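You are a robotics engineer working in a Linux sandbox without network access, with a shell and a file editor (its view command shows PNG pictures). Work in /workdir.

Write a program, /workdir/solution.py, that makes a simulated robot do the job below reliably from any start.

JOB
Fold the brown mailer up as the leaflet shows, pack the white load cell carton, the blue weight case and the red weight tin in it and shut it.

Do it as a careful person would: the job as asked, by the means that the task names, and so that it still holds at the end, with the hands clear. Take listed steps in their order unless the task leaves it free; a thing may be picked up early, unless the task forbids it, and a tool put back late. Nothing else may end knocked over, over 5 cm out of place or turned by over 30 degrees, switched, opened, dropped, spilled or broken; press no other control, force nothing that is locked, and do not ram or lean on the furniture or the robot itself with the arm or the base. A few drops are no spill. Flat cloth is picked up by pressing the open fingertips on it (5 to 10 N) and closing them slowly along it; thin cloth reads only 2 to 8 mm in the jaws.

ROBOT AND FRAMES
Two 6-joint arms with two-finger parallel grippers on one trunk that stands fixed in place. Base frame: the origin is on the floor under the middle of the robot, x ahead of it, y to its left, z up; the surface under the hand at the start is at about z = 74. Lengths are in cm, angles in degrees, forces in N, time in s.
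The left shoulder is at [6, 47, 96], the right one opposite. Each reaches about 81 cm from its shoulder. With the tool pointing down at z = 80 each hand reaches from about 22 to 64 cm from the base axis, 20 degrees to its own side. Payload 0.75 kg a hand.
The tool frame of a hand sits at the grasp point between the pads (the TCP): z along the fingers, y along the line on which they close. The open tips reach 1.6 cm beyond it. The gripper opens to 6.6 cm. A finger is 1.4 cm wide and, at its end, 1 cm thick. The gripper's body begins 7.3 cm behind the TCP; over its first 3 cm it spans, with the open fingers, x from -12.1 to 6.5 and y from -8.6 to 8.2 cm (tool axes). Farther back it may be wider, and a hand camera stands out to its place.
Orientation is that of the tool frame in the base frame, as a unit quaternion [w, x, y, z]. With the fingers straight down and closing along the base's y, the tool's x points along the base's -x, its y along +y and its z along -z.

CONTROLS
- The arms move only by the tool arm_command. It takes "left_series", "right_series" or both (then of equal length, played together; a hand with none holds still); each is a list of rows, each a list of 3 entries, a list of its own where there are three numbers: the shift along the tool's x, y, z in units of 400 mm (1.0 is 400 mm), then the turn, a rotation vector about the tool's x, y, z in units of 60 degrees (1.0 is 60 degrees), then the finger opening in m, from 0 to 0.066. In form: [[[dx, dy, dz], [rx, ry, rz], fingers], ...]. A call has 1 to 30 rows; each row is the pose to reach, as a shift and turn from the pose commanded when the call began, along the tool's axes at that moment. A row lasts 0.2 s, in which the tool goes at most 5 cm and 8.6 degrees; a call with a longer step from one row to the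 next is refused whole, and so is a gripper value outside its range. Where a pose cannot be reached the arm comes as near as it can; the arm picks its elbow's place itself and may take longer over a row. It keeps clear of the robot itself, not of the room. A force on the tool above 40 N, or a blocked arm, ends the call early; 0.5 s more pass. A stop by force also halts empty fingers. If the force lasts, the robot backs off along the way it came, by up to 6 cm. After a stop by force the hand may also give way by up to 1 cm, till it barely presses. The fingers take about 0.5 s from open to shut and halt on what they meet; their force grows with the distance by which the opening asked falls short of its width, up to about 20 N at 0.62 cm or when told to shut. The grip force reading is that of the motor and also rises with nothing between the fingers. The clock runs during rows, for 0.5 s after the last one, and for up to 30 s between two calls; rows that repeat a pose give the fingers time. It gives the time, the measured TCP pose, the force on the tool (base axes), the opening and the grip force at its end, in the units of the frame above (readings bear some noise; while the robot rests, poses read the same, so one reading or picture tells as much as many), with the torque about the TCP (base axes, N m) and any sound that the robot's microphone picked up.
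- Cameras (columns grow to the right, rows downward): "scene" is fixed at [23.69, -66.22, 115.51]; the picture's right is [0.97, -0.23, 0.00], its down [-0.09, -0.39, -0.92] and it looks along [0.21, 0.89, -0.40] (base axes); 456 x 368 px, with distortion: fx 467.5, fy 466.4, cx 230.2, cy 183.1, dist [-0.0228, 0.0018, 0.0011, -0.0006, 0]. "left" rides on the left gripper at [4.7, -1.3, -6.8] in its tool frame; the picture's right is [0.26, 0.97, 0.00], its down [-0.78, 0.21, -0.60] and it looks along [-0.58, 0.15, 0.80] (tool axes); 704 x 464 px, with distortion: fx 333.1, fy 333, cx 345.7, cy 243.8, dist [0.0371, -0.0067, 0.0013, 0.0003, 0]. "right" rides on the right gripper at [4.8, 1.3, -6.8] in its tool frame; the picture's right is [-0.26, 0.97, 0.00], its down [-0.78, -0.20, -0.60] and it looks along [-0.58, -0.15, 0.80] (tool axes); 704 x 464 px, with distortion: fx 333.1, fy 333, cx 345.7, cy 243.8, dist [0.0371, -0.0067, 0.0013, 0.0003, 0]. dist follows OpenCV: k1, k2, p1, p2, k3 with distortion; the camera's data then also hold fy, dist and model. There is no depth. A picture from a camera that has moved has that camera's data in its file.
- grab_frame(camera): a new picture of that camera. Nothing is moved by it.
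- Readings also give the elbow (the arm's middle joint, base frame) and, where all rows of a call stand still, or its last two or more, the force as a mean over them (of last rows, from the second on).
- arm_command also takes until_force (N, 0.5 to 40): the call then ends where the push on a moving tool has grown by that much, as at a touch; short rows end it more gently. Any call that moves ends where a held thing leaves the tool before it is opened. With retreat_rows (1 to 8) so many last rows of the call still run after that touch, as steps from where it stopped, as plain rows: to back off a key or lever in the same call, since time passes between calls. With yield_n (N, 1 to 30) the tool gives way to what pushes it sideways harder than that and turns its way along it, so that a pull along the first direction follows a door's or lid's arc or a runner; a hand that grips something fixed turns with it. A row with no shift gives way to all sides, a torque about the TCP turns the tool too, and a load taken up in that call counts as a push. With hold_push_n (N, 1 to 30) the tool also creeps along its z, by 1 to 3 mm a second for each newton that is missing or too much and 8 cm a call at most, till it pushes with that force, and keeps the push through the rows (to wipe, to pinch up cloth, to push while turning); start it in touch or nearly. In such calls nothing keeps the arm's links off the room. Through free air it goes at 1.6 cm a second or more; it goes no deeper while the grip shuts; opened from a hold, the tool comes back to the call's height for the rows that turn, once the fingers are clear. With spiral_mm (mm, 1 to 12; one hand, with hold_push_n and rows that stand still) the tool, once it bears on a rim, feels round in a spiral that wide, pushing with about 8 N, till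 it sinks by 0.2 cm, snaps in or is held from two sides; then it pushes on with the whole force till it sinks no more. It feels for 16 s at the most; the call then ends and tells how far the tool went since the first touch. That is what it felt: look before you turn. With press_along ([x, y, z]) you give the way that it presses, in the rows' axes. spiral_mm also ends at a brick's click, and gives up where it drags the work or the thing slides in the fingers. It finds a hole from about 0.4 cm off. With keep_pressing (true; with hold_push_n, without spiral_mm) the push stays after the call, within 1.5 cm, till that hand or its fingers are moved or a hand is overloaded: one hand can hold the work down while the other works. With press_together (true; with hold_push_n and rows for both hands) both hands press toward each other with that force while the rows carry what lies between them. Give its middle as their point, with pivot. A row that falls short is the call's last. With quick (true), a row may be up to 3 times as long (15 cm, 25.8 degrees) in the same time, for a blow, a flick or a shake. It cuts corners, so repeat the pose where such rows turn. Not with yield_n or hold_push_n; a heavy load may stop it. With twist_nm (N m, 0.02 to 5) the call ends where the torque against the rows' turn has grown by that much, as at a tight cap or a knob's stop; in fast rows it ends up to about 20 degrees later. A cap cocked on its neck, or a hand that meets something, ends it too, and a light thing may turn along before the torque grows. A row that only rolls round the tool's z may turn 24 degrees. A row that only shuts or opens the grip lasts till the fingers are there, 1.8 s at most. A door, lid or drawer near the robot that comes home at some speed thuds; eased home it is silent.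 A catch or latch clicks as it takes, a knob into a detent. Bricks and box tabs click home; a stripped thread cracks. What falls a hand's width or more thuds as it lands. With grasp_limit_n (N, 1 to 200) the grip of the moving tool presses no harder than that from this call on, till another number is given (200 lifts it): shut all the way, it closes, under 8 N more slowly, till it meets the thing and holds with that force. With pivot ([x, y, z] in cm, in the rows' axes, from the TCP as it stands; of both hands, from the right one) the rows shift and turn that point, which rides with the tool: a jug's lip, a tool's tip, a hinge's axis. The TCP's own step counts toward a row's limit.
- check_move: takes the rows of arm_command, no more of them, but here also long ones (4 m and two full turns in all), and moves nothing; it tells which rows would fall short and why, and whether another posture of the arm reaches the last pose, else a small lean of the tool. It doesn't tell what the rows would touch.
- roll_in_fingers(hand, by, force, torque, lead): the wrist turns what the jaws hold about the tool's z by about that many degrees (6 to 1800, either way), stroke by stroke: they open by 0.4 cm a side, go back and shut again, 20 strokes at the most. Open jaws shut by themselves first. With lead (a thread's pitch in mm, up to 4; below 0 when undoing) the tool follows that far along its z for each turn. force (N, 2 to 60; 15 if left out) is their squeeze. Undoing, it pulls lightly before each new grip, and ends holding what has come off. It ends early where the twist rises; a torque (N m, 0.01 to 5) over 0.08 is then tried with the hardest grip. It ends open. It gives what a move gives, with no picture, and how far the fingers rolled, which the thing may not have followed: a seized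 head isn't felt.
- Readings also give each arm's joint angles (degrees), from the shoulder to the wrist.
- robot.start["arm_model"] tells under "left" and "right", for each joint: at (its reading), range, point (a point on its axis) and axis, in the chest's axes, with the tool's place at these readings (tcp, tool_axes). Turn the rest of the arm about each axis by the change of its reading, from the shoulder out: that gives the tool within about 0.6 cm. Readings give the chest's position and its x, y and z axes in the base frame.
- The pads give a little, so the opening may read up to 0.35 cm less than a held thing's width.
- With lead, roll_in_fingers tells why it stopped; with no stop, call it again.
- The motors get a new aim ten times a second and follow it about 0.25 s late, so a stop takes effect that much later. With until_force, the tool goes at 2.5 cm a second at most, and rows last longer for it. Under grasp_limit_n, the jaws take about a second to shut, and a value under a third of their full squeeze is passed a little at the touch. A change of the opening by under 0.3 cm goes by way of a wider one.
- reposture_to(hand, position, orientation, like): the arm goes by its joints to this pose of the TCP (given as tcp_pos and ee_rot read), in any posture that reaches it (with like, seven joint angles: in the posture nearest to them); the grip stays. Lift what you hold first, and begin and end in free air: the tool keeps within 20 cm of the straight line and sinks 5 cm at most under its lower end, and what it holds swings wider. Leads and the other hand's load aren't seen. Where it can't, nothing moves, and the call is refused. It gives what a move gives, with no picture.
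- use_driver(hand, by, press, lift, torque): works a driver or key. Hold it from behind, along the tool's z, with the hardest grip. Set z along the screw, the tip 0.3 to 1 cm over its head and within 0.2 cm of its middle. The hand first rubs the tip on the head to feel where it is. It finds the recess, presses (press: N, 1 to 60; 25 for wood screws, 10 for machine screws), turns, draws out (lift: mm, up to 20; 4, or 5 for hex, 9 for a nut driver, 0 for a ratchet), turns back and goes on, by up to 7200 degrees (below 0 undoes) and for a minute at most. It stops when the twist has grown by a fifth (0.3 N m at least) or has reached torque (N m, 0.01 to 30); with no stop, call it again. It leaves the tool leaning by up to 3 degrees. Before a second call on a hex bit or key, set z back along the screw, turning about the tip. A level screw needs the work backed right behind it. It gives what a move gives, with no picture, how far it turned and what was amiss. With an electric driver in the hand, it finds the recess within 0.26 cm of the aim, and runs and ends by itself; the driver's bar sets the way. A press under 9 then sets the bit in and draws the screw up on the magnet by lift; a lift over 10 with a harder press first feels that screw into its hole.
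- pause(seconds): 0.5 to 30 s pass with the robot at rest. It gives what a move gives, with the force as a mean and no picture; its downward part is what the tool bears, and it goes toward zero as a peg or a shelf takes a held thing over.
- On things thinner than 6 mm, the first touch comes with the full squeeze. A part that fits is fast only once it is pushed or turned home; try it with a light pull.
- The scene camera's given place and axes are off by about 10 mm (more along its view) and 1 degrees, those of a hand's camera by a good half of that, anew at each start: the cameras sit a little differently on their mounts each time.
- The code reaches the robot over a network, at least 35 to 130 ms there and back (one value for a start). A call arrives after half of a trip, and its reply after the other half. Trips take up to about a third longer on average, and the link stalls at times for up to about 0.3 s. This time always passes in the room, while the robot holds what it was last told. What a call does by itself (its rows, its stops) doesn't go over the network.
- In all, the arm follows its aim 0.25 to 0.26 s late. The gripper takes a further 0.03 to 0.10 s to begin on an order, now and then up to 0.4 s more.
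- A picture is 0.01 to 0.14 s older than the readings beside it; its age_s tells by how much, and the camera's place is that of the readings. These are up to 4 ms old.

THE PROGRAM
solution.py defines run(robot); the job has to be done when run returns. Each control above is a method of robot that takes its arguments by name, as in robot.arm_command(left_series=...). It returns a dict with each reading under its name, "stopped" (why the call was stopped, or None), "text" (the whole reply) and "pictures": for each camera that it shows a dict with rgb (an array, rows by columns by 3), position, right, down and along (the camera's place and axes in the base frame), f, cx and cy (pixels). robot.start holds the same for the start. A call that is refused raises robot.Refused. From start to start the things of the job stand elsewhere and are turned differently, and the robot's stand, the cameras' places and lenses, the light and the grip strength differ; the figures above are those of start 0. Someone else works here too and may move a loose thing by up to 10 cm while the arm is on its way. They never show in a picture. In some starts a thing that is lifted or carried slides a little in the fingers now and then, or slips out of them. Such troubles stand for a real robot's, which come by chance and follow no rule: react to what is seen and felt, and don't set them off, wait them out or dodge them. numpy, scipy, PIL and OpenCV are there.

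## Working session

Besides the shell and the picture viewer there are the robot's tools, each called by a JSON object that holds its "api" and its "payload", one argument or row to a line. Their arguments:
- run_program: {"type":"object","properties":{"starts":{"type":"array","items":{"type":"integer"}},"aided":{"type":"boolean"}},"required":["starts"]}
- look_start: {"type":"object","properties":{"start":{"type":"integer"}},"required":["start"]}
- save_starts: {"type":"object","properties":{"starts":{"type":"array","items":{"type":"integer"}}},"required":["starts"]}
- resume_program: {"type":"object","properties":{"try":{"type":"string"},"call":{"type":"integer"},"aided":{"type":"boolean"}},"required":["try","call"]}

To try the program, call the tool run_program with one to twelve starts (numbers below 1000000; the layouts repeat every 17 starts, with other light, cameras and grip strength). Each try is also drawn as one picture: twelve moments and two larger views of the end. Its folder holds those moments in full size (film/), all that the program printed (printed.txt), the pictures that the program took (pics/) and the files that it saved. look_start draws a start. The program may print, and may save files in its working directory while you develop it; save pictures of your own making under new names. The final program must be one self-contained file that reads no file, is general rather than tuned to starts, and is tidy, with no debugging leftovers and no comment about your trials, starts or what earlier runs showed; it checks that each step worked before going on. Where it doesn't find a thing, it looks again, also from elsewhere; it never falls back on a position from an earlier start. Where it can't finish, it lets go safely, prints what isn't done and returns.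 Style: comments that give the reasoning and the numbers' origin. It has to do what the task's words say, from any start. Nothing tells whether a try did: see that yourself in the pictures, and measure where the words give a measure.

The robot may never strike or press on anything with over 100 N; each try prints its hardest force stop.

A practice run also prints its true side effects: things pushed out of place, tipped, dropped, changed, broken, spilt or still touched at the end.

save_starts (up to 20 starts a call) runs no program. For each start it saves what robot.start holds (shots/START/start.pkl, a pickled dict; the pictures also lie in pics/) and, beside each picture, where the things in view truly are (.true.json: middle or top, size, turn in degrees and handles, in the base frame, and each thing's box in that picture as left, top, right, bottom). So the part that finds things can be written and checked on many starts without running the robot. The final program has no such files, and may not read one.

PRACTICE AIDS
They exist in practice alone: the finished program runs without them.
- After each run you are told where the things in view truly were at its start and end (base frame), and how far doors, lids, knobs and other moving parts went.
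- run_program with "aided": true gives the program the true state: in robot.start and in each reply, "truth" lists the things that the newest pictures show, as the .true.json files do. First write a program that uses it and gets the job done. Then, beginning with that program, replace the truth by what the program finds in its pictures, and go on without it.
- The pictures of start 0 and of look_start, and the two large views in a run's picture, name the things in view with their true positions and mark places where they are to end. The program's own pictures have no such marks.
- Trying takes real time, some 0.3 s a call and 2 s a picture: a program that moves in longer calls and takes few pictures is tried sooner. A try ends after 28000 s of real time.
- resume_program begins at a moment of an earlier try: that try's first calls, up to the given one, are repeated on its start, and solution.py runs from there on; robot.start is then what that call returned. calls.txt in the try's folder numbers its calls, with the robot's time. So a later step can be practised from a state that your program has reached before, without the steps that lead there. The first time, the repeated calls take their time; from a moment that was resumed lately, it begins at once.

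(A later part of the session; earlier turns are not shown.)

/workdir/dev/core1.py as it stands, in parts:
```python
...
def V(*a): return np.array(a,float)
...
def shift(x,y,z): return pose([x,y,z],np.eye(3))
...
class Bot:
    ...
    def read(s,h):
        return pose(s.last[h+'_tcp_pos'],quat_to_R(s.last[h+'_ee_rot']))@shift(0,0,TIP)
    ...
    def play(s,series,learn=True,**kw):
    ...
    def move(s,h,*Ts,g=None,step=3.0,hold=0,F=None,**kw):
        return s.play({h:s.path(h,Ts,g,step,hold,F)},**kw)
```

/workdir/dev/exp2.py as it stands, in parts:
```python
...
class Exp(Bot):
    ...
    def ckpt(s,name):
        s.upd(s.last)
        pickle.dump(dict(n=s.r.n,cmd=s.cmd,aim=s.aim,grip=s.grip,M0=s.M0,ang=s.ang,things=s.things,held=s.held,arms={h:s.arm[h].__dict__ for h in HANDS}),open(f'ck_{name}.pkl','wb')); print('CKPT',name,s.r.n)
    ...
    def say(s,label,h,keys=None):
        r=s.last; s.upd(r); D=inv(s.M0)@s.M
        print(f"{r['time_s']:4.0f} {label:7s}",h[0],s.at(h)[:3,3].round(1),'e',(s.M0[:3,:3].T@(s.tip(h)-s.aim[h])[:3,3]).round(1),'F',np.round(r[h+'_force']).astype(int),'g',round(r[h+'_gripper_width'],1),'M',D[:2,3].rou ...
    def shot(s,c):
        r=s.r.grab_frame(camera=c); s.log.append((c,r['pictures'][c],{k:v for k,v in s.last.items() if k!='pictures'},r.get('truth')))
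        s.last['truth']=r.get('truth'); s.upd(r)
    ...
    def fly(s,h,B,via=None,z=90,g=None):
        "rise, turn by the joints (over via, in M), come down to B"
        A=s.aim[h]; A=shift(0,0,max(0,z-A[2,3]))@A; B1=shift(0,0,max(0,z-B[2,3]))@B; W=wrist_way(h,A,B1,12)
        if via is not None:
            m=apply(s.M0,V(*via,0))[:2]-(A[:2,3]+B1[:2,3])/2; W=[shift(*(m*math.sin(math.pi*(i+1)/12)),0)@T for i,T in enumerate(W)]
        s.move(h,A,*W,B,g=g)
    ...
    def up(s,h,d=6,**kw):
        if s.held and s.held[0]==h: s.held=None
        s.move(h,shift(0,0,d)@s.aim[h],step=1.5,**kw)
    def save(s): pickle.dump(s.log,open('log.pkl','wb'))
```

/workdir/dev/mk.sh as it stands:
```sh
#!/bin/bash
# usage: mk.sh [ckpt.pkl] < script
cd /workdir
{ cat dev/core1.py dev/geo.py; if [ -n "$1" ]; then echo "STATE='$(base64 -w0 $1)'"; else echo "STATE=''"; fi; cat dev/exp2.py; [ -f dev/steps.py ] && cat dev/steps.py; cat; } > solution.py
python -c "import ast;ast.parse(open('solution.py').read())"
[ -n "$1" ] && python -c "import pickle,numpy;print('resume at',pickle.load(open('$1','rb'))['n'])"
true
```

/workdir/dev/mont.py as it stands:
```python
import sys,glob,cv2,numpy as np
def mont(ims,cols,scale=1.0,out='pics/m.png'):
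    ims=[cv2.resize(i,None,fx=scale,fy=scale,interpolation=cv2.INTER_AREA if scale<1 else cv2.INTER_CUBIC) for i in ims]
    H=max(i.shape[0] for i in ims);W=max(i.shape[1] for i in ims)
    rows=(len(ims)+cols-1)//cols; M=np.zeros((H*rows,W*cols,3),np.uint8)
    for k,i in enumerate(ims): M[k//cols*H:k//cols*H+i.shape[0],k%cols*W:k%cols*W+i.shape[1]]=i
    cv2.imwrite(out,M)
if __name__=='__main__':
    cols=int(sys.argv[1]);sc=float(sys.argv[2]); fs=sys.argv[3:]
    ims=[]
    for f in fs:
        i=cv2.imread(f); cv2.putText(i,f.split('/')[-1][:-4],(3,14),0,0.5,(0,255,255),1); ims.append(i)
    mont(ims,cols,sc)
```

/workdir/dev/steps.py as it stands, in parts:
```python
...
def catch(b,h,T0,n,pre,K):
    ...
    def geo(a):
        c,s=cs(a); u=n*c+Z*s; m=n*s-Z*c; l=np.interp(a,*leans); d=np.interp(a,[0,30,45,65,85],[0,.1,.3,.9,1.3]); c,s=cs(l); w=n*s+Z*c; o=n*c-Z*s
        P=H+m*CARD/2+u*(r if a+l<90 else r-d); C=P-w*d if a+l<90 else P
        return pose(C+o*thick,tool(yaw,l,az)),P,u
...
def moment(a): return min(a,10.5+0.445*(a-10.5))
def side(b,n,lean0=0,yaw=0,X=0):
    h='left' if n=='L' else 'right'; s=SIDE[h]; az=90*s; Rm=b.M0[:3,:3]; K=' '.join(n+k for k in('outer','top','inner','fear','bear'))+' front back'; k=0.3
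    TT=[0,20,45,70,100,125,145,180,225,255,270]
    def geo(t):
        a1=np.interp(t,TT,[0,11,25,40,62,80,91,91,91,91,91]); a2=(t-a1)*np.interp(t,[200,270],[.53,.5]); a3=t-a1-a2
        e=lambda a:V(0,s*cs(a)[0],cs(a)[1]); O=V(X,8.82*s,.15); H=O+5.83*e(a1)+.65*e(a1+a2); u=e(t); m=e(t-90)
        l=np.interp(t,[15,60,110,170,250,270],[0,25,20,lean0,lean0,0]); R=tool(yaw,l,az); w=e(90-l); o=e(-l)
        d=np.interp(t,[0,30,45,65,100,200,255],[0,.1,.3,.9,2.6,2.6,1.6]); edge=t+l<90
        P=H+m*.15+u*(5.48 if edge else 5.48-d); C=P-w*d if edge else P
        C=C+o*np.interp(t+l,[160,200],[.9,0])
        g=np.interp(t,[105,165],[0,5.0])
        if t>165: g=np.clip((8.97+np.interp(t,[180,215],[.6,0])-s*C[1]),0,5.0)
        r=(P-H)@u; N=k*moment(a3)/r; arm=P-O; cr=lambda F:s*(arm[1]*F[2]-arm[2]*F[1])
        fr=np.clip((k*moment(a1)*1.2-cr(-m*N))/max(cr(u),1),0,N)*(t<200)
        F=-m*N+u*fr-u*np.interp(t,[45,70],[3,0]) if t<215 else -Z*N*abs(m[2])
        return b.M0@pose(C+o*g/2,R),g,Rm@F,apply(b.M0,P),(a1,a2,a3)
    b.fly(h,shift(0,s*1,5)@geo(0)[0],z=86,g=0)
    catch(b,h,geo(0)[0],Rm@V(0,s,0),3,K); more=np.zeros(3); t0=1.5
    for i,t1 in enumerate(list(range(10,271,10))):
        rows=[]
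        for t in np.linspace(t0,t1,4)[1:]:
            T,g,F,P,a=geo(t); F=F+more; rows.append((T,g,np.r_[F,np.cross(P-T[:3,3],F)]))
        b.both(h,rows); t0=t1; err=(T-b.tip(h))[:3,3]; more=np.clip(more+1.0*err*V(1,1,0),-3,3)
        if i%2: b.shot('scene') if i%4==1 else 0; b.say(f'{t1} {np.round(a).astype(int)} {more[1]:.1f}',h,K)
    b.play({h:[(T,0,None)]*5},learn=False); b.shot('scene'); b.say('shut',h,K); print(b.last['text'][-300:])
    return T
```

{"api": "resume_program", "payload": {
  "try": "runs/029_start4",
  "call": 133,
  "aided": true
}}

```text
start 4: the program ran to its end; ended at 469 s after 81 calls; force stops 0; side effects: order box is still touched; order box left front ear is still touched; picture: runs/031_start4/film.png
truly, at the start (base frame, cm): brown mailer middle [34.8, 8.3, 74.1], turned -77.0 degrees; white load cell carton middle [52.6, -9.3, 74.8], turned 161.0 degrees; brown mailer inside top [35.2, 8.4, 74.3], turned -77.0 degrees; blue weight case middle [61.7, -8.8, 74.8], turned 97.0 degrees; red weight tin middle [54.4, -17.0, 74.8], turned -71.0 degrees; brown mailer left back ear middle [40.5, 20.9, 74.1], turned to 0.0 degrees (shut 90.0, open 0.0); brown mailer left outer wall middle [32.1, 19.8, 74.1], turned to -0.0 degrees (shut 90.0, open 0.0); brown mailer left wall top middle [31.4, 22.9, 74.1], turned to 0.0 degrees (shut 90.0, open 0.0); brown mailer back wall middle [43.1, 10.3, 74.1], turned to -0.0 degrees (shut 90.0, open 0.0); brown mailer left inner wall middle [30.6, 26.0, 74.1], turned to 0.0 degrees (shut 90.0, open 0.0); brown mailer left lid wing middle [49.1, 21.8, 74.1], turned to 0.0 degrees (shut 90.0, open 0.0); blue spacer middle [36.5, -29.0, 74.6], turned -86.0 degrees;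 brown mailer left front ear middle [24.1, 17.1, 74.1], turned to -0.0 degrees (shut 90.0, open 0.0); thumb nut middle [44.0, -29.0, 74.7], turned 0.0 degrees; brown mailer lid middle [51.3, 12.2, 74.1], turned to -0.0 degrees (shut 90.0, open 0.0); brown mailer right inner wall middle [38.9, -9.4, 74.1], turned to 0.0 degrees (shut 90.0, open 0.0)
truly, at the end (base frame, cm): brown mailer middle [42.5, 7.8, 74.1], turned -88.0 degrees; white load cell carton middle [53.2, -9.3, 74.8], turned 160.0 degrees; brown mailer inside top [42.9, 7.8, 74.3], turned -88.0 degrees; blue weight case middle [61.7, -8.8, 74.8], turned 97.0 degrees; red weight tin middle [54.4, -17.0, 74.8], turned -71.0 degrees; brown mailer left front ear middle [38.3, 16.9, 77.2], turned to 71.1 degrees (shut 90.0, open 0.0); brown mailer left back ear middle [45.8, 16.6, 77.3], turned to 85.3 degrees (shut 90.0, open 0.0); brown mailer left outer wall middle [42.0, 19.5, 74.2], turned to 0.6 degrees (shut 90.0, open 0.0); brown mailer front wall middle [36.4, 7.5, 77.0], turned to 81.1 degrees (shut 90.0, open 0.0); brown mailer back wall middle [48.6, 8.0, 77.0], turned to 80.2 degrees (shut 90.0, open 0.0); brown mailer right front ear middle [39.2, -0.9, 77.3], turned to 89.6 degrees (shut 90.0, open 0.0); brown mailer right back ear middle [46.5, -0.7, 77.3], turned to 86.2 degrees (shut 90.0, open 0.0); brown mailer left wall top middle [41.8, 22.7, 74.2], turned to -0.0 degrees (shut 90.0, open 0.0); brown mailer right outer wall middle [43.0, -4.0, 74.3], turned to 3.3 degrees (shut 90.0, open 0.0); brown mailer right lid wing middle [54.2, -1.6, 82.9], turned to 0.9 degrees (shut 90.0, open 0.0); brown mailer right wall top middle [43.1, -7.2, 74.5], turned to 5.7 degrees (shut 90.0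, open 0.0)
truly, parts that move: brown mailer left back ear turns from 90 (shut) to 0 (open) degrees: 0 at the start, 0 to 86.2 on the way, 85.3 at the end; brown mailer left outer wall turns from 90 (shut) to 0 (open) degrees: -0 at the start, -0 to 0.8 on the way, 0.6 at the end; brown mailer left wall top turns from 90 (shut) to 0 (open) degrees: 0 at the start, 0 to 0 on the way, -0 at the end; brown mailer back wall turns from 90 (shut) to 0 (open) degrees: -0 at the start, -0 to 91.3 on the way, 80.2 at the end; brown mailer left inner wall turns from 90 (shut) to 0 (open) degrees: 0 at the start, 0 to 0 on the way, -0 at the end; brown mailer left lid wing turns from 90 (shut) to 0 (open) degrees: 0 at the start, 0 to 7.6 on the way, 7.6 at the end; brown mailer left front ear turns from 90 (shut) to 0 (open) degrees: -0 at the start, -0 to 74.9 on the way, 71.1 at the end; brown mailer lid turns from 90 (shut) to 0 (open) degrees: -0 at the start, -47.8 to -0 on the way, -47.6 at the end
-0.2] F [ 6  1 -2] g 0.0 M [0.1 0. ] 0 0 back=82 Rinner=14 front=81 Router=15 Rfear=91 Rbear=86 Rtop=15
 432 60 [34 14 12] -0.7 r [  0.2 -17.7   7.4] e [ 0.2 -0.2 -0.1] F [ 7  6 -3] g 0.0 M [0.1 0. ] 0 0 back=82 Rinner=-1 front=81 Router=3 Rfear=91 Rbear=86 Rtop=6
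 435 80 [47 17 15] -0.6 r [  0.  -14.6   8.6] e [0.  0.1 0.1] F [-5 -5  1] g 0.0 M [0.1 0.1] 0 0 back=82 Rinner=-1 front=81 Router=3 Rfear=91 Rbear=86 Rtop=6
 437 100 [62 20 18] -0.8 r [ -0.1 -12.    8.5] e [-0.1  0.1  0. ] F [-6 -5  0] g 0.0 M [0.1 0. ] 0 0 back=82 Rinner=-1 front=81 Router=3 Rfear=91 Rbear=86 Rtop=6
 441 120 [76 23 20] -0.9 r [ -0.1 -10.    8.5] e [-0.1  0.2 -0. ] F [-6 -6  0] g 1.2 M [0.1 0.1] 0 0 back=82 Rinner~-1 front=81 Router=3 Rfear=91 Rbear=86 Rtop=6
 443 140 [88 27 24] -0.9 r [-0.  -8.9  7.8] e [-0.   0.  -0.2] F [-8 -8  1] g 2.9 M [0.1 0.1] 0 0 back=82 Rinner~-1 front=81 Router=3 Rfear=91 Rbear=86 Rtop=6
 446 160 [91 37 32] -0.6 r [ 0.2 -8.9  6.7] e [ 0.2 -0.2 -0.4] F [-7 -8  2] g 4.6 M [0.1 0.1] 0 0 back=82 Rinner~-1 front=81 Router=3 Rfear=91 Rbear=86 Rtop=6
 449 180 [91 47 42] -0.5 r [ 0.1 -7.7  5.8] e [ 0.1 -0.1 -0.5] F [-9 -8  1] g 4.0 M [0.1 0.1] 0 0 back=82 Rinner~-1 front=81 Router=3 Rfear=91 Rbear=86 Rtop=6
 452 200 [91 58 51] 0.8 r [ 1.  -8.5  4.6] e [ 1.  -1.2 -0.7] F [-1 -2  2] g 3.8 M [0.1 0. ] 0 0 back=82 Rinner~-1 front=81 Router=3 Rfear=91 Rbear=86 Rtop=6
 456 220 [91 67 62] 0.5 r [-0.9 -6.8  3.2] e [-0.9  0.4 -0.9] F [-1 -2  1] g 3.5 M [0.1 0.1] 0 0 back=82 Rinner=-1 front=81 Router=3 Rfear=91 Rbear=86 Rtop=6
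 458 240 [91 76 73] 0.8 r [-0.2 -7.6  2. ] e [-0.2 -0.1 -0.9] F [3 4 0] g 2.8 M [0.1 0.1] 0 0 back=82 Rinner=-1 front=81 Router=3 Rfear=91 Rbear=86 Rtop=6
 461 260 [91 85 84] 0.8 r [ 0.2 -8.1  2. ] e [ 0.2 -0.  -0.2] F [ -8 -10   2] g 1.7 M [0.1 0.1] 0 0 back=80 Rinner=-1 front=81 Router=3 Rfear=91 Rbear=85 Rtop=6
 464 shut    r [ 0.1 -8.4  2. ] e [ 0.1  0.1 -0.1] F [-7 -9  2] g 0.2 M [0.1 0.1] 0 0 back=80 Rinner=-1 front=81 Router=3 Rfear=90 Rbear=86 Rtop=6
ht_gripper_force: 29.9
right_joint angles: [50.7, 66.8, 0.0, 32.4, 0.8, 82.8, 47.3]
right_elbow: [24.73, -23.78, 102.32]
right joints allow a turn about the tool's z of: [120.0, -220.0]
chest position: [-0.03, -0.03, 96.0]
chest axes: [[1.0, 0.0, 0.0002], [0.0, 1.0, 0.0001], [-0.0002, -0.0001, 1.0]]
 468 free    r [-0.2 -8.3  9.7] e [-0.2  0.2 -0.4] F [ 0  1 -3] g 3.0 M [0.1 0.1] 0 0 Lbear=85 back=80 Lwing~8 Lfear=71 lid~-48 Rinner~-1 front=81 Router=3 Rfear=90 Rbear=86 Rtop=6
CKPT sideR 214
```

```bash
cd /workdir; head -24 runs/031_start4/printed.txt | cut -c1-190; ls runs/031_start4/pics runs/031_start4/film
```

```text
 314 hold    l [-0.3  4.3  0.5] e [-0.3  0.3 -0. ] F [-5  4 23] g 0.0 M [-0.1 -0.1] 1 0 
 326 55 f-0.4 lag0.0 r [  3.6 -11.7   1.8] e [-0.  -0.  -0.3] F [ 7  4 -5] g 0.0 M [0.2 0. ] 1 0 back=89 Rbear=49
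 332 115 f0.2 lag0.1 r [ 1.7 -7.7  2.1] e [-0.5  0.1 -0.2] F [-6 -6  2] g 0.0 M [0.2 0. ] 1 0 back=86 Rbear=111
 336 148 f1.1 lag0.0 r [ 2.9 -5.7  2. ] e [-0.2  0.2 -0.2] F [-6 -6  3] g 0.0 M [0.2 0. ] 1 0 back=86 Rbear=143
 356 held    r [ 2.8 -5.5  1.9] e [-0.3  0.4 -0.3] F [-1 -2  1] g 0.0 M [0.2 0. ] 1 0 back=86 Rbear=144
 361 free    r [  1.8 -11.8  10.1] e [-0.8  0.7 -0.2] F [ 6  5 -3] g 0.0 M [0.2 0. ] 1 0 back=82 Rbear=86
 372 55 f1.2 lag-0.1 r [ -3.9 -11.3   1.9] e [-0.3  0.4 -0.2] F [-7 -6  1] g 0.0 M [-0.  -0.1] 0 0 front=87 Rfear=50
 377 115 f0.6 lag-0.2 r [-2.4 -7.8  2.2] e [-0.2  0.2 -0.2] F [-7 -7  1] g 0.0 M [-0.  -0.1] 0 0 front=86 Rfear=119
 382 148 f0.6 lag-0.1 r [-3.2 -5.7  2. ] e [ 0.   0.2 -0.2] F [ 0 -1  2] g 0.0 M [-0.  -0.1] 0 0 front=85 Rfear=151
 402 held    r [-3.3 -5.6  1.9] e [-0.1  0.3 -0.3] F [ 0 -1  1] g 0.0 M [-0.  -0.1] 0 0 front=85 Rfear=153
 407 free    r [ -2.8 -12.2  10.2] e [-0.1  0.2 -0.2] F [ 7  6 -3] g 0.0 M [-0.1 -0.1] 0 0 front=81 Rfear=91
 407 ears    r [ -2.8 -12.2  10.2] e [-0.1  0.2 -0.2] F [ 7  6 -3] g 0.0 M [0. 0.] 0 0 Lbear=85 back=82 Lwing~8 Lfear=71 lid~-48 front=81 Rfear=91 Rbear=86
CKPT earsR 167
   catch z0 -0.00 z -0.01 [-0.75  0.12]
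 424 caught  r [ -0.2 -21.5  -0. ] e [-0.2  0.1 -0.1] F [ 4 -6 -2] g 0.0 M [0.1 0.1] 0 0 back=82 Rinner=0 front=81 Router=0 Rfear~91 Rbear=86 Rtop=0
 427 20 [11  5  4] -0.5 r [ -0.2 -21.    2.8] e [-0.2  0.3 -0.3] F [ 7  0 -2] g 0.0 M [0.1 0. ] 0 0 back=82 Rinner=10 front=81 Router=4 Rfear=91 Rbear~86 Rtop=10
 430 40 [22  9  8] -0.9 r [ -0.2 -19.8   5.5] e [-0.2  0.1 -0.2] F [ 6  1 -2] g 0.0 M [0.1 0. ] 0 0 back=82 Rinner=14 front=81 Router=15 Rfear=91 Rbear=86 Rtop=15
 432 60 [34 14 12] -0.7 r [  0.2 -17.7   7.4] e [ 0.2 -0.2 -0.1] F [ 7  6 -3] g 0.0 M [0.1 0. ] 0 0 back=82 Rinner=-1 front=81 Router=3 Rfear=91 Rbear=86 Rtop=6
 435 80 [47 17 15] -0.6 r [  0.  -14.6   8.6] e [0.  0.1 0.1] F [-5 -5  1] g 0.0 M [0.1 0.1] 0 0 back=82 Rinner=-1 front=81 Router=3 Rfear=91 Rbear=86 Rtop=6
 437 100 [62 20 18] -0.8 r [ -0.1 -12.    8.5] e [-0.1  0.1  0. ] F [-6 -5  0] g 0.0 M [0.1 0. ] 0 0 back=82 Rinner=-1 front=81 Router=3 Rfear=91 Rbear=86 Rtop=6
 441 120 [76 23 20] -0.9 r [ -0.1 -10.    8.5] e [-0.1  0.2 -0. ] F [-6 -6  0] g 1.2 M [0.1 0.1] 0 0 back=82 Rinner~-1 front=81 Router=3 Rfear=91 Rbear=86 Rtop=6
 443 140 [88 27 24] -0.9 r [-0.  -8.9  7.8] e [-0.   0.  -0.2] F [-8 -8  1] g 2.9 M [0.1 0.1] 0 0 back=82 Rinner~-1 front=81 Router=3 Rfear=91 Rbear=86 Rtop=6
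 446 160 [91 37 32] -0.6 r [ 0.2 -8.9  6.7] e [ 0.2 -0.2 -0.4] F [-7 -8  2] g 4.6 M [0.1 0.1] 0 0 back=82 Rinner~-1 front=81 Router=3 Rfear=91 Rbear=86 Rtop=6
 449 180 [91 47 42] -0.5 r [ 0.1 -7.7  5.8] e [ 0.1 -0.1 -0.5] F [-9 -8  1] g 4.0 M [0.1 0.1] 0 0 back=82 Rinner~-1 front=81 Router=3 Rfear=91 Rbear=86 Rtop=6
runs/031_start4/film:
00_299s.png
01_318s.png
02_335s.png
03_376s.png
04_402s.png
05_427s.png
06_432s.png
07_444s.png
08_449s.png
09_462s.png
10_465s.png
11_469s.png

runs/031_start4/pics:
168_scene.json
168_scene.png
207_scene.json
207_scene.png
217_scene.json
217_scene.png
222_scene.json
222_scene.png
227_scene.json
227_scene.png
232_scene.json
232_scene.png
237_scene.json
237_scene.png
242_scene.json
242_scene.png
247_scene.json
247_scene.png
250_scene.json
250_scene.png
253_scene.json
253_scene.png
254_right.json
254_right.png
```

```bash
cd /workdir; python - <<'E'
s=open('dev/steps.py').read()
s=s.replace("TT=[0,20,45,70,100,125,145,180,225,255,270]","TT=[0,20,40,70,100,125,145,180,225,255,270]")
s=s.replace("[0,11,25,40,62,80,91,91,91,91,91]","[0,3,10,30,56,78,91,91,91,91,91]")
s=s.replace("l=np.interp(t,[15,60,110,170,250,270],[0,25,20,lean0,lean0,0])","l=np.interp(t,[8,40,80,120,170,250,270],[0,35,35,20,lean0,lean0,0])")
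s=s.replace("d=np.interp(t,[0,30,45,65,100,200,255],[0,.1,.3,.9,2.6,2.6,1.6])","d=np.interp(t,[0,20,35,50,75,200,255],[0,.1,.5,1.4,2.8,2.8,1.6])")
s=s.replace("-u*np.interp(t,[45,70],[3,0]) if t<215","-u*np.interp(t,[30,55],[3,0]) if t<215")
s=s.replace("fr=np.clip((k*moment(a1)*1.2-cr(-m*N))/max(cr(u),1),0,N)*(t<200)","fr=np.clip((k*moment(a1)*1.2-cr(-m*N))/max(cr(u),1),0,N)*(60<t<200)")
s=s.replace("more=np.clip(more+1.0*err*V(1,1,0),-3,3)","more=np.clip(more+1.0*err*V(1,t1>45,0),-3,3)")
s=s.replace("for t in np.linspace(t0,t1,4)[1:]:","for t in np.linspace(t0,t1,5 if t1<45 else 4)[1:]:")
s=s.replace("K=' '.join(n+k for k in('outer','top','inner','fear','bear'))+' front back'; k=0.3","K=' '.join(n+k for k in('outer','top','inner')); k=0.3")
s=s.replace("; print(b.last['text'][-300:])","")
open('dev/steps.py','w').write(s)
E
dev/mk.sh runs/031_start4/ck_earsR.pkl <<'E'
def run(robot):
    b=Exp(robot); h,o='right','left'
    T=side(b,'R',lean0=6)
    b.move(h,T,g=3,hold=3); b.up(h,8); b.shot('scene'); b.say('free',h); b.shot('right'); b.ckpt('sideR')
E
```

```text
resume at 167
```

{"api": "resume_program", "payload": {
  "try": "runs/031_start4",
  "call": 167,
  "aided": true
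}}

```text
start 4: the program ran to its end; ended at 471 s after 48 calls; force stops 0; side effects: none; picture: runs/032_start4/film.png
truly, at the start (base frame, cm): brown mailer middle [34.8, 8.3, 74.1], turned -77.0 degrees; white load cell carton middle [52.6, -9.3, 74.8], turned 161.0 degrees; brown mailer inside top [35.2, 8.4, 74.3], turned -77.0 degrees; blue weight case middle [61.7, -8.8, 74.8], turned 97.0 degrees; red weight tin middle [54.4, -17.0, 74.8], turned -71.0 degrees; brown mailer left back ear middle [40.5, 20.9, 74.1], turned to 0.0 degrees (shut 90.0, open 0.0); brown mailer left outer wall middle [32.1, 19.8, 74.1], turned to -0.0 degrees (shut 90.0, open 0.0); brown mailer left wall top middle [31.4, 22.9, 74.1], turned to 0.0 degrees (shut 90.0, open 0.0); brown mailer back wall middle [43.1, 10.3, 74.1], turned to -0.0 degrees (shut 90.0, open 0.0); brown mailer left inner wall middle [30.6, 26.0, 74.1], turned to 0.0 degrees (shut 90.0, open 0.0); brown mailer left lid wing middle [49.1, 21.8, 74.1], turned to 0.0 degrees (shut 90.0, open 0.0); blue spacer middle [36.5, -29.0, 74.6], turned -86.0 degrees; brown mailer left front ear middle [24.1, 17.1, 74.1], turned to -0.0 degrees (shut 90.0, open 0.0); thumb nut middle [44.0, -29.0, 74.7], turned 0.0 degrees; brown mailer lid middle [51.3, 12.2, 74.1], turned to -0.0 degrees (shut 90.0, open 0.0); brown mailer right inner wall middle [38.9, -9.4, 74.1], turned to 0.0 degrees (shut 90.0, open 0.0)
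truly, at the end (base frame, cm): brown mailer middle [42.8, 7.1, 74.1], turned -87.0 degrees; white load cell carton middle [53.1, -9.3, 74.8], turned 160.0 degrees; brown mailer inside top [43.2, 7.1, 74.3], turned -87.0 degrees; blue weight case middle [61.7, -8.8, 74.8], turned 97.0 degrees; red weight tin middle [54.4, -17.0, 74.8], turned -71.0 degrees; brown mailer left front ear middle [38.6, 16.1, 77.2], turned to 73.2 degrees (shut 90.0, open 0.0); brown mailer left back ear middle [45.9, 16.2, 77.2], turned to 80.3 degrees (shut 90.0, open 0.0); brown mailer right inner wall middle [43.3, -2.6, 80.4], turned to 61.0 degrees (shut 90.0, open 0.0); brown mailer left outer wall middle [42.1, 18.8, 74.2], turned to 0.7 degrees (shut 90.0, open 0.0); brown mailer front wall middle [36.8, 6.7, 77.0], turned to 82.6 degrees (shut 90.0, open 0.0); brown mailer right wall top middle [43.5, -5.3, 79.1], turned to 45.5 degrees (shut 90.0, open 0.0); brown mailer back wall middle [48.8, 7.4, 77.0], turned to 82.0 degrees (shut 90.0, open 0.0); brown mailer left wall top middle [41.9, 22.1, 74.2], turned to 0.0 degrees (shut 90.0, open 0.0); brown mailer right front ear middle [39.7, -1.7, 77.2], turned to 88.5 degrees (shut 90.0, open 0.0); brown mailer right outer wall middle [43.4, -3.5, 76.4], turned to 51.9 degrees (shut 90.0, open 0.0); brown mailer right lid wing middle [54.4, -2.1, 83.1], turned to 0.8 degrees (shut 90.0, open 0.0)
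truly, parts that move: brown mailer left back ear turns from 90 (shut) to 0 (open) degrees: 0 at the start, 0 to 86.2 on the way, 80.3 at the end; brown mailer left outer wall turns from 90 (shut) to 0 (open) degrees: -0 at the start, -0 to 1.3 on the way, 0.7 at the end; brown mailer left wall top turns from 90 (shut) to 0 (open) degrees: 0 at the start, 0 to 0 on the way, 0 at the end; brown mailer back wall turns from 90 (shut) to 0 (open) degrees: -0 at the start, -0 to 91.3 on the way, 82 at the end; brown mailer left inner wall turns from 90 (shut) to 0 (open) degrees: 0 at the start, 0 to 0 on the way, -0 at the end; brown mailer left lid wing turns from 90 (shut) to 0 (open) degrees: 0 at the start, 0 to 7.6 on the way, 7.6 at the end; brown mailer left front ear turns from 90 (shut) to 0 (open) degrees: -0 at the start, -0 to 74.9 on the way, 73.2 at the end; brown mailer lid turns from 90 (shut) to 0 (open) degrees: -0 at the start, -47.8 to -0 on the way, -47.8 at the end
   catch z0 -0.04 z -0.00 [-0.76  0.09  0.1 ]
 425 caught  r [ -0.2 -21.6   0. ] e [-0.2  0.  -0.1] F [ 2 -6 -2] g 0.0 M [0.1 0.1] 0 0 Rinner=-0 Router=0 Rtop=0
 428 20 [3 9 8] 0.0 r [ -0.2 -21.2   1.9] e [-0.2  0.1 -0.1] F [ 6 -2 -2] g 0.0 M [0.1 0.1] 0 0 Rinner=8 Router=3 Rtop=8
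 431 40 [10 16 14] 0.0 r [ -0.  -19.5   3.9] e [-0.   0.3  0.2] F [ 0 -1  2] g 0.0 M [0.1 0.1] 0 0 Rinner=11 Router=12 Rtop=17
 434 60 [23 19 17] 0.3 r [  0.1 -17.3   5.5] e [0.1 0.  0.1] F [-1 -2 -4] g 0.0 M [0.1 0.1] 0 0 Rinner=10 Router=27 Rtop=17
 436 80 [39 22 19] -0.2 r [  0.  -14.8   6.8] e [0.  0.2 0.3] F [-4 -4  0] g 0.0 M [0.1 0.1] 0 0 Rinner=7 Router=47 Rtop=13
 439 100 [56 23 21] -0.5 r [  0.  -12.7   7.9] e [-0.  0.  0.] F [-6 -6  2] g 0.0 M [0.1 0.1] 0 0 Rinner=6 Router=64 Rtop=13
 443 120 [74 25 22] -0.6 r [ -0.  -10.5   8.3] e [-0.   0.1  0. ] F [-6 -7  1] g 1.1 M [0.1 0.1] 0 0 Rinner=5 Router=84 Rtop=11
 446 140 [88 28 25] -0.5 r [-0.1 -9.2  7.7] e [-0.1 -0.1 -0.1] F [ -7 -11   4] g 2.9 M [0.1 0.1] 0 0 Rinner=12 Router=93 Rtop=24
 448 160 [91 37 32] -0.3 r [-0.  -8.9  6.9] e [-0.  -0.  -0.2] F [ -9 -10   2] g 4.6 M [0.1 0.1] 0 0 Rinner=11 Router=93 Rtop=53
 452 180 [91 47 42] -0.4 r [ 0.1 -7.7  6.2] e [ 0.1  0.1 -0.1] F [-7 -8  4] g 3.8 M [0.1 0.1] 0 0 Rinner=12 Router=91 Rtop=74
 455 200 [91 58 51] -0.4 r [ 0.2 -7.5  5.3] e [ 0.2 -0.1 -0.1] F [-6 -5  5] g 3.7 M [0.1 0.1] 0 0 Rinner=31 Router=90 Rtop=79
 458 220 [91 67 62] 0.0 r [-0.2 -7.3  3.6] e [-0.2 -0.  -0.5] F [2 1 4] g 3.3 M [0.1 0.1] 0 0 Rinner=58 Router=88 Rtop=79
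 461 240 [91 76 73] 0.1 r [-0.3 -7.6  2.3] e [-0.3 -0.  -0.7] F [3 5 3] g 2.5 M [0.1 0.1] 0 0 Rinner=79 Router=89 Rtop=79
 464 260 [91 85 84] -0.1 r [-0.1 -8.   1.9] e [-0.1  0.2 -0.3] F [-10  -9   2] g 1.8 M [0.1 0.1] 0 0 Rinner=92 Router=89 Rtop=78
   !! ['stopped in row 3 (right hand): the held thing left the tool; the commanded pose is now the measured one']
 467 shut    r [-0.2 -8.5  1.9] e [-0.2 -0.  -0.2] F [11 15 -7] g 0.9 M [ 0.1 -0.1] 1 1 Rinner=111 Router=90 Rtop=69
 471 free    r [ 0.2 -8.5 10.4] e [ 0.2 -0.1  0.3] F [ 2  2 -4] g 3.0 M [ 0.4 -0.6] 1 0 Lbear=80 back=82 Lwing~8 Lfear=73 lid~-48 Rinner=61 front=83 Router=52 Rfear=88 Rbear~95 Rtop=46
CKPT sideR 215
```

```bash
cd /workdir; ls runs/032_start4/film runs/032_start4/pics | tr '\n' ' '; tail -8 runs/032_start4/calls.txt | cut -c1-300; python - <<'E'
from PIL import Image
import glob
f=sorted(glob.glob('runs/032_start4/pics/*scene.png'))[-4:]
ims=[Image.open(x).crop((150,190,380,340)).resize((690,450),Image.LANCZOS) for x in f]
W=Image.new('RGB',(1380,900))
for i,m in enumerate(ims): W.paste(m,(690*(i%2),450*(i//2)))
W.save('pics/m.png')
E
```

```text
runs/032_start4/film: 00_299s.png 01_318s.png 02_356s.png 03_375s.png 04_407s.png 05_428s.png 06_439s.png 07_446s.png 08_459s.png 09_464s.png 10_471s.png 11_471s.png  runs/032_start4/pics: 208_scene.json 208_scene.png 219_scene.json 219_scene.png 224_scene.json 224_scene.png 229_scene.json 229_scene.png 234_scene.json 234_scene.png 239_scene.json 239_scene.png 244_scene.json 244_scene.png 249_scene.json 249_scene.png 252_scene.json 252_scene.png 255_scene.json 255_scene.png 256_right.json 256_right.png 208 464.0 s grab_frame
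209 465.6 s arm_command
210 467.2 s arm_command
211 467.4 s grab_frame
212 469.2 s arm_command
213 471.1 s arm_command
214 471.2 s grab_frame
215 471.3 s grab_frame
```

View /workdir/pics/m.png

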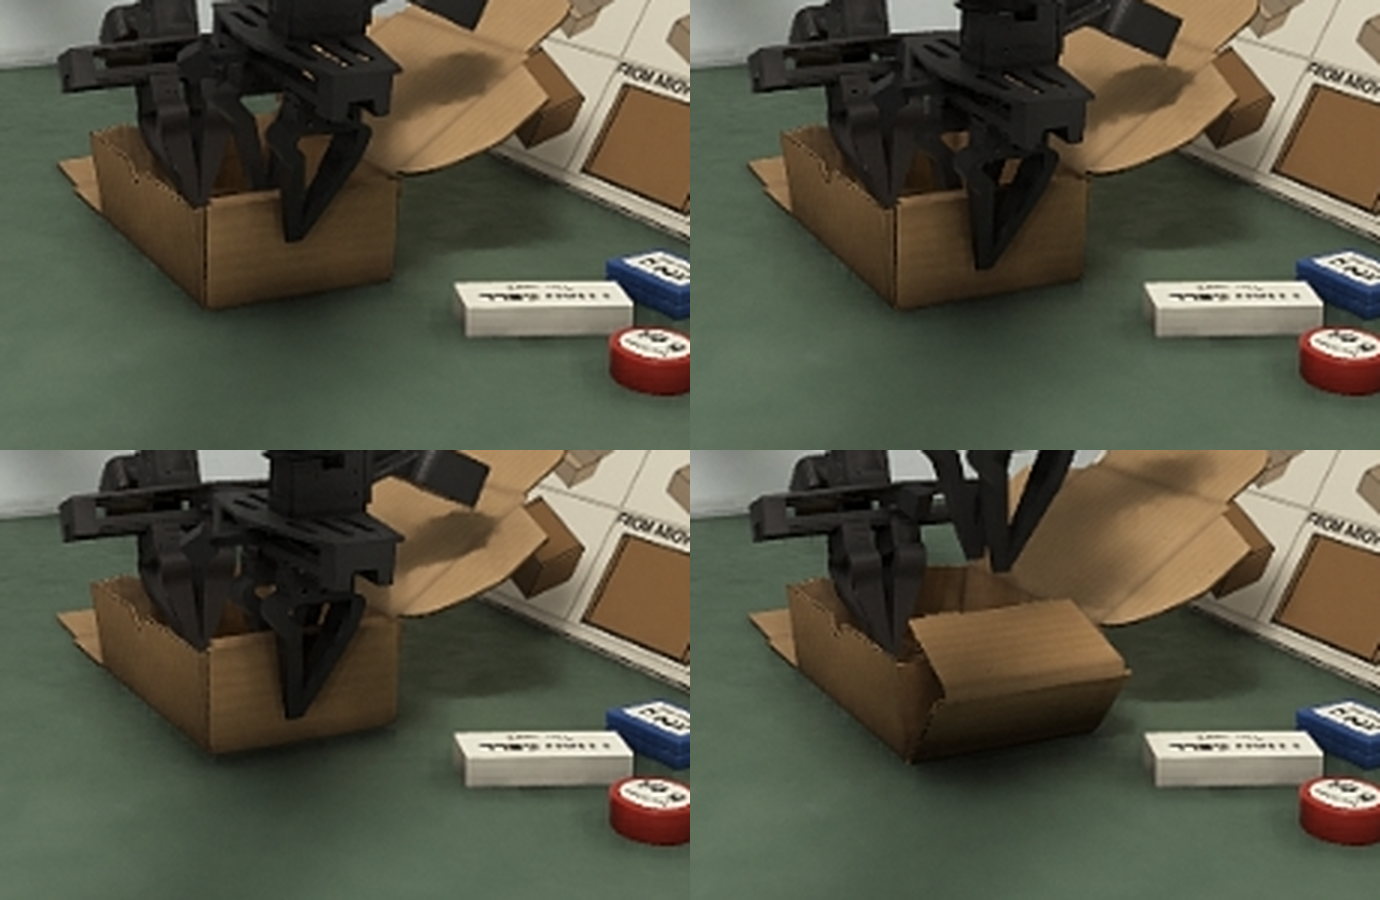

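```bash
cd /workdir; python - <<'E'
s=open('dev/steps.py').read()
s=s.replace("def side(b,n,lean0=0,yaw=0,X=0):","def side(b,n,lean0=0,yaw=0,X=0,start=0,end=270):")
s=s.replace("[0,20,35,50,75,200,255],[0,.1,.5,1.4,2.8,2.8,1.6])","[0,20,35,50,75,215,270],[0,.1,.5,1.4,2.8,2.8,1.0])")
s=s.replace("""    b.fly(h,shift(0,s*1,5)@geo(0)[0],z=86,g=0)
    catch(b,h,geo(0)[0],Rm@V(0,s,0),3,K); more=np.zeros(3); t0=1.5
    for i,t1 in enumerate(list(range(10,271,10))):""","""    if not start: b.fly(h,shift(0,s*1,5)@geo(0)[0],z=86,g=0); catch(b,h,geo(0)[0],Rm@V(0,s,0),3,K)
    more=np.zeros(3); t0=start or 1.5
    for i,t1 in enumerate(list(range(start+10,end+1,10))):""")
s=s.replace("if i%2: b.shot('scene') if i%4==1 else 0; b.say(","if i%4==3 or t1>220: b.shot('scene') if t1>220 or i==3 else 0; b.say(")
s=s.replace("    b.play({h:[(T,0,None)]*5},learn=False); b.shot('scene'); b.say('shut',h,K)\n","")
open('dev/steps.py','w').write(s)
E
dev/mk.sh runs/031_start4/ck_earsR.pkl <<'E'
def run(robot):
    b=Exp(robot); h,o='right','left'; K='Router Rtop Rinner front back'
    side(b,'R',lean0=6,end=210); b.ckpt('r210')
    T=side(b,'R',lean0=6,start=210)
    for g,dz in ((.9,.2),(.8,.4),(.6,.6),(.3,.8)):
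        b.play({h:[(shift(0,0,-dz)@T,g,V(0,0,-2))]*3},learn=False); b.shot('scene'); b.say(f'{g}',h,K)
    b.move(h,b.aim[h],g=3,hold=3); b.up(h,8); b.shot('scene'); b.say('free',h); b.shot('right'); b.ckpt('sideR')
E
```

```text
resume at 167
```

{"api": "resume_program", "payload": {
  "try": "runs/031_start4",
  "call": 167,
  "aided": true
}}

```text
start 4: the program ran to its end; ended at 473 s after 52 calls; force stops 0; side effects: order box is still touched; order box left front ear is still touched; picture: runs/033_start4/film.png
truly, at the start (base frame, cm): brown mailer middle [34.8, 8.3, 74.1], turned -77.0 degrees; white load cell carton middle [52.6, -9.3, 74.8], turned 161.0 degrees; brown mailer inside top [35.2, 8.4, 74.3], turned -77.0 degrees; blue weight case middle [61.7, -8.8, 74.8], turned 97.0 degrees; red weight tin middle [54.4, -17.0, 74.8], turned -71.0 degrees; brown mailer left back ear middle [40.5, 20.9, 74.1], turned to 0.0 degrees (shut 90.0, open 0.0); brown mailer left outer wall middle [32.1, 19.8, 74.1], turned to -0.0 degrees (shut 90.0, open 0.0); brown mailer left wall top middle [31.4, 22.9, 74.1], turned to 0.0 degrees (shut 90.0, open 0.0); brown mailer back wall middle [43.1, 10.3, 74.1], turned to -0.0 degrees (shut 90.0, open 0.0); brown mailer left inner wall middle [30.6, 26.0, 74.1], turned to 0.0 degrees (shut 90.0, open 0.0); brown mailer left lid wing middle [49.1, 21.8, 74.1], turned to 0.0 degrees (shut 90.0, open 0.0); blue spacer middle [36.5, -29.0, 74.6], turned -86.0 degrees; brown mailer left front ear middle [24.1, 17.1, 74.1], turned to -0.0 degrees (shut 90.0, open 0.0); thumb nut middle [44.0, -29.0, 74.7], turned 0.0 degrees; brown mailer lid middle [51.3, 12.2, 74.1], turned to -0.0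 degrees (shut 90.0, open 0.0); brown mailer right inner wall middle [38.9, -9.4, 74.1], turned to 0.0 degrees (shut 90.0, open 0.0)
truly, at the end (base frame, cm): brown mailer middle [42.6, 7.8, 74.1], turned -87.0 degrees; white load cell carton middle [53.2, -9.3, 74.8], turned 160.0 degrees; brown mailer inside top [43.0, 7.9, 74.3], turned -87.0 degrees; blue weight case middle [61.7, -8.8, 74.8], turned 97.0 degrees; red weight tin middle [54.4, -17.0, 74.8], turned -71.0 degrees; brown mailer right inner wall middle [43.1, -1.7, 80.1], turned to 63.9 degrees (shut 90.0, open 0.0); brown mailer left front ear middle [38.5, 17.0, 77.2], turned to 70.3 degrees (shut 90.0, open 0.0); brown mailer left back ear middle [45.6, 16.7, 77.2], turned to 85.3 degrees (shut 90.0, open 0.0); brown mailer right wall top middle [43.2, -4.5, 79.0], turned to 50.0 degrees (shut 90.0, open 0.0); brown mailer left outer wall middle [42.0, 19.6, 74.2], turned to 0.6 degrees (shut 90.0, open 0.0); brown mailer right front ear middle [39.6, -0.9, 77.2], turned to 87.8 degrees (shut 90.0, open 0.0); brown mailer front wall middle [36.6, 7.5, 77.0], turned to 83.5 degrees (shut 90.0, open 0.0); brown mailer right outer wall middle [43.1, -2.8, 76.4], turned to 51.5 degrees (shut 90.0, open 0.0); brown mailer back wall middle [48.6, 8.2, 77.0], turned to 83.5 degrees (shut 90.0, open 0.0); brown mailer left wall top middle [41.8, 22.8, 74.2], turned to -0.0 degrees (shut 90.0, open 0.0); brown mailer right lid wing middle [53.9, -1.4, 83.2], turned to 0.8 degrees (shut 90.0, open 0.0)
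truly, parts that move: brown mailer left back ear turns from 90 (shut) to 0 (open) degrees: 0 at the start, 0 to 85.4 on the way, 85.3 at the end; brown mailer left outer wall turns from 90 (shut) to 0 (open) degrees: -0 at the start, -0 to 0.7 on the way, 0.6 at the end; brown mailer left wall top turns from 90 (shut) to 0 (open) degrees: 0 at the start, 0 to 0 on the way, -0 at the end; brown mailer back wall turns from 90 (shut) to 0 (open) degrees: -0 at the start, -0 to 83.6 on the way, 83.5 at the end; brown mailer left inner wall turns from 90 (shut) to 0 (open) degrees: 0 at the start, 0 to 0 on the way, -0 at the end; brown mailer left lid wing turns from 90 (shut) to 0 (open) degrees: 0 at the start, 0 to 7.6 on the way, 7.6 at the end; brown mailer left front ear turns from 90 (shut) to 0 (open) degrees: -0 at the start, -0 to 71.6 on the way, 70.3 at the end; brown mailer lid turns from 90 (shut) to 0 (open) degrees: -0 at the start, -47.6 to -0 on the way, -47.6 at the end
   catch z0 -0.03 z -0.02 [-0.87  0.13]
 424 caught  r [ -0.3 -21.5   0.1] e [-0.3  0.1 -0. ] F [-3 -9 -1] g 0.0 M [0.1 0.1] 0 0 Rinner=0 Router=0 Rtop=0
 430 40 [10 16 14] 0.0 r [  0.1 -19.6   3.9] e [0.1 0.2 0.2] F [ 1 -1  2] g 0.0 M [0.1 0.1] 0 0 Rinner=14 Router=10 Rtop=16
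 435 80 [39 22 19] -0.1 r [  0.  -14.8   6.8] e [0.  0.3 0.3] F [-3 -5  1] g 0.0 M [0.1 0. ] 0 0 Rinner=10 Router=46 Rtop=13
 441 120 [74 25 22] -0.7 r [ -0.1 -10.4   8.4] e [-0.1  0.2  0.1] F [-6 -7  2] g 1.2 M [0.1 0. ] 0 0 Rinner=8 Router=84 Rtop=11
 447 160 [91 37 32] -0.8 r [ 0.  -8.7  6.9] e [ 0.   0.1 -0.2] F [-7 -8  3] g 4.5 M [0.1 0.1] 0 0 Rinner=15 Router=92 Rtop=54
 453 200 [91 58 51] -0.5 r [ 0.2 -7.6  5.1] e [ 0.2 -0.2 -0.2] F [-5 -2  6] g 3.7 M [0.1 0. ] 0 0 Rinner=34 Router=90 Rtop=80
CKPT r210 196
 458 230 [91 72 67] 0.2 r [-0.  -7.6  3. ] e [-0.  -0.1 -0.7] F [-3 -4  2] g 3.0 M [0. 0.] 1 0 Rinner=63 Router=88 Rtop=84
 459 240 [91 76 73] 0.1 r [-0.1 -7.5  2.4] e [-0.1  0.1 -0.6] F [4 5 3] g 2.8 M [0. 0.] 1 0 Rinner=67 Router=88 Rtop=86
 461 250 [91 81 78] -0.0 r [-0.1 -7.7  2.1] e [-0.1  0.1 -0.3] F [-2 -2  2] g 2.7 M [0. 0.] 1 0 Rinner=72 Router=89 Rtop=86
 462 260 [91 85 84] -0.3 r [-0.  -7.8  2. ] e [-0.   0.3  0.1] F [ -9 -10   5] g 1.9 M [0. 0.] 1 0 Rinner=78 Router=89 Rtop=87
 464 270 [91 90 90] -0.6 r [ 0.  -8.1  2. ] e [0.  0.4 0.5] F [-11 -11   8] g 1.3 M [0.1 0. ] 1 0 Rinner=104 Router=91 Rtop=69
 465 0.9     r [ 0.2 -8.3  1.7] e [0.3 0.2 0.4] F [ 0 -2  9] g 1.0 M [0.1 0. ] 1 0 back=84 Rinner=110 front=84 Router=90 Rtop=68
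 467 0.8     r [ 0.3 -8.3  1.6] e [0.3 0.2 0.5] F [ 2  0 10] g 1.0 M [0.1 0. ] 1 0 back=84 Rinner=110 front=84 Router=90 Rtop=68
 468 0.6     r [ 0.3 -8.3  1.5] e [0.3 0.1 0.6] F [-10 -12  13] g 0.9 M [0.1 0. ] 1 0 back=84 Rinner=111 front=84 Router=90 Rtop=69
 469 0.3     r [ 0.3 -8.3  1.5] e [0.3 0.1 0.8] F [ 2  1 17] g 0.8 M [0.1 0. ] 1 0 back=84 Rinner=111 front=84 Router=90 Rtop=69
 473 free    r [-0.3 -8.4  8.4] e [-0.2  0.1 -0.3] F [ 1  2 -4] g 2.9 M [0.1 0. ] 1 0 Lbear=85 back=84 Lwing~8 Lfear=70 lid~-48 Rinner=64 front=84 Router=52 Rfear=88 Rbear=86 Rtop=50
CKPT sideR 219
```

```bash
cd /workdir; cat dev/rect.py | head -40; ls runs/033_start4/pics | tail -4; ls runs/004_start4/pics | tr '\n' ' '; ls pics
```

```text
import pickle,cv2,numpy as np
from scipy.spatial.transform import Rotation as Rot
def camRT(p):
    R=np.c_[p['right'],p['down'],p['along']]
    return Rot.from_matrix(R).as_matrix(),np.array(p['position'],float)
def proj(p,P,R=None,T=None):
    if R is None: R,T=camRT(p)
    q=(np.asarray(P,float)-T)@R
    x=q[...,0]/q[...,2];y=q[...,1]/q[...,2]
    k1,k2,p1,p2,k3=p['dist'];r2=x*x+y*y;d=1+k1*r2+k2*r2*r2
    xd=x*d+2*p1*x*y+p2*(r2+2*x*x);yd=y*d+p1*(r2+2*y*y)+2*p2*x*y
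    return np.stack([p['f']*xd+p['cx'],p['fy']*yd+p['cy']],-1)
def mframe(c,yaw):
    th=np.radians(yaw+90)
    return np.array([[np.cos(th),-np.sin(th),0],[np.sin(th),np.cos(th),0],[0,0,1]]),np.array([c[0],c[1],74.0])
def rectify(p,R,T,s=25,X=(-14,30),Y=(-23,23),z=0.3):
    xs=np.arange(X[1],X[0],-1/s);ys=np.arange(Y[1],Y[0],-1/s)
    P=np.stack([*np.meshgrid(xs,ys,indexing='ij'),np.full((len(xs),len(ys)),z)],-1)
    uv=proj(p,P,R,T).astype(np.float32)
    return cv2.remap(p['rgb'],uv[...,0],uv[...,1],cv2.INTER_CUBIC)
def grid(im,s=25,X=(-14,30),Y=(-23,23),d=2):
    im=np.ascontiguousarray(im)
    for x in range(int(np.ceil(X[0]/d))*d,int(X[1])+1,d):
        v=int(round((X[1]-x)*s));cv2.putText(im,str(x),(2,v+4),0,0.45,(255,255,0),1)
        for y in range(int(np.ceil(Y[0]/d))*d,int(Y[1])+1,d): cv2.drawMarker(im,(int(round((Y[1]-y)*s)),v),(0,0,255),cv2.MARKER_CROSS,5,1)
    for y in range(int(np.ceil(Y[0]/d))*d,int(Y[1])+1,d): cv2.putText(im,str(y),(int((Y[1]-y)*s)-8,12),0,0.45,(255,255,0),1)
    return im
262_scene.json
262_scene.png
263_right.json
263_right.png
000_left.json 000_left.png 000_right.json 000_right.png 000_scene.json 000_scene.png 003_left.json 003_left.png 006_left.json 006_left.png 008_left.json 008_left.png 010_left.json 010_left.png 013_left.json 013_left.png 015_left.json 015_left.png 017_left.json 017_left.png 020_left.json 020_left.png 022_left.json 022_left.png 024_left.json 024_left.png 027_left.json 027_left.png 029_left.json 029_left.png 032_left.json 032_left.png 034_left.json 034_left.png 037_left.json 037_left.png 039_left.json 039_left.png 041_left.json 041_left.png 044_left.json 044_left.png 046_left.json 046_left.png 049_left.json 049_left.png 051_left.json 051_left.png 054_left.json 054_left.png 056_left.json 056_left.png 058_left.json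 058_left.png 061_left.json 061_left.png 063_left.json 063_left.png 065_left.json 065_left.png 068_left.json 068_left.png 070_left.json 070_left.png 074_right.json 074_right.png 076_right.json 076_right.png 078_right.json 078_right.png 081_right.json 081_right.png 083_right.json 083_right.png 086_right.json 086_right.png 088_right.json 088_right.png 090_right.json 090_right.png 093_right.json 093_right.png 095_right.json 095_right.png 097_right.json 097_right.png 100_right.json 100_right.png 102_right.json 102_right.png 105_right.json 105_right.png 107_right.json 107_right.png 109_right.json 109_right.png 112_right.json 112_right.png 114_right.json 114_right.png 117_right.json 117_right.png 119_right.json 119_right.png 121_right.json 121_right.png 123_right.json 123_right.png 125_right.json 125_right.png 128_right.json 128_right.png 130_right.json 130_right.png 132_right.json 132_right.png 135_right.json 135_right.png 137_right.json 137_right.png 139_right.json 139_right.png a.png
m.png
```

```bash
cd /workdir; python dev/mont.py 1 1.6 $(ls runs/033_start4/pics/*right.png | tail -1)
```

```text
(no output)
```

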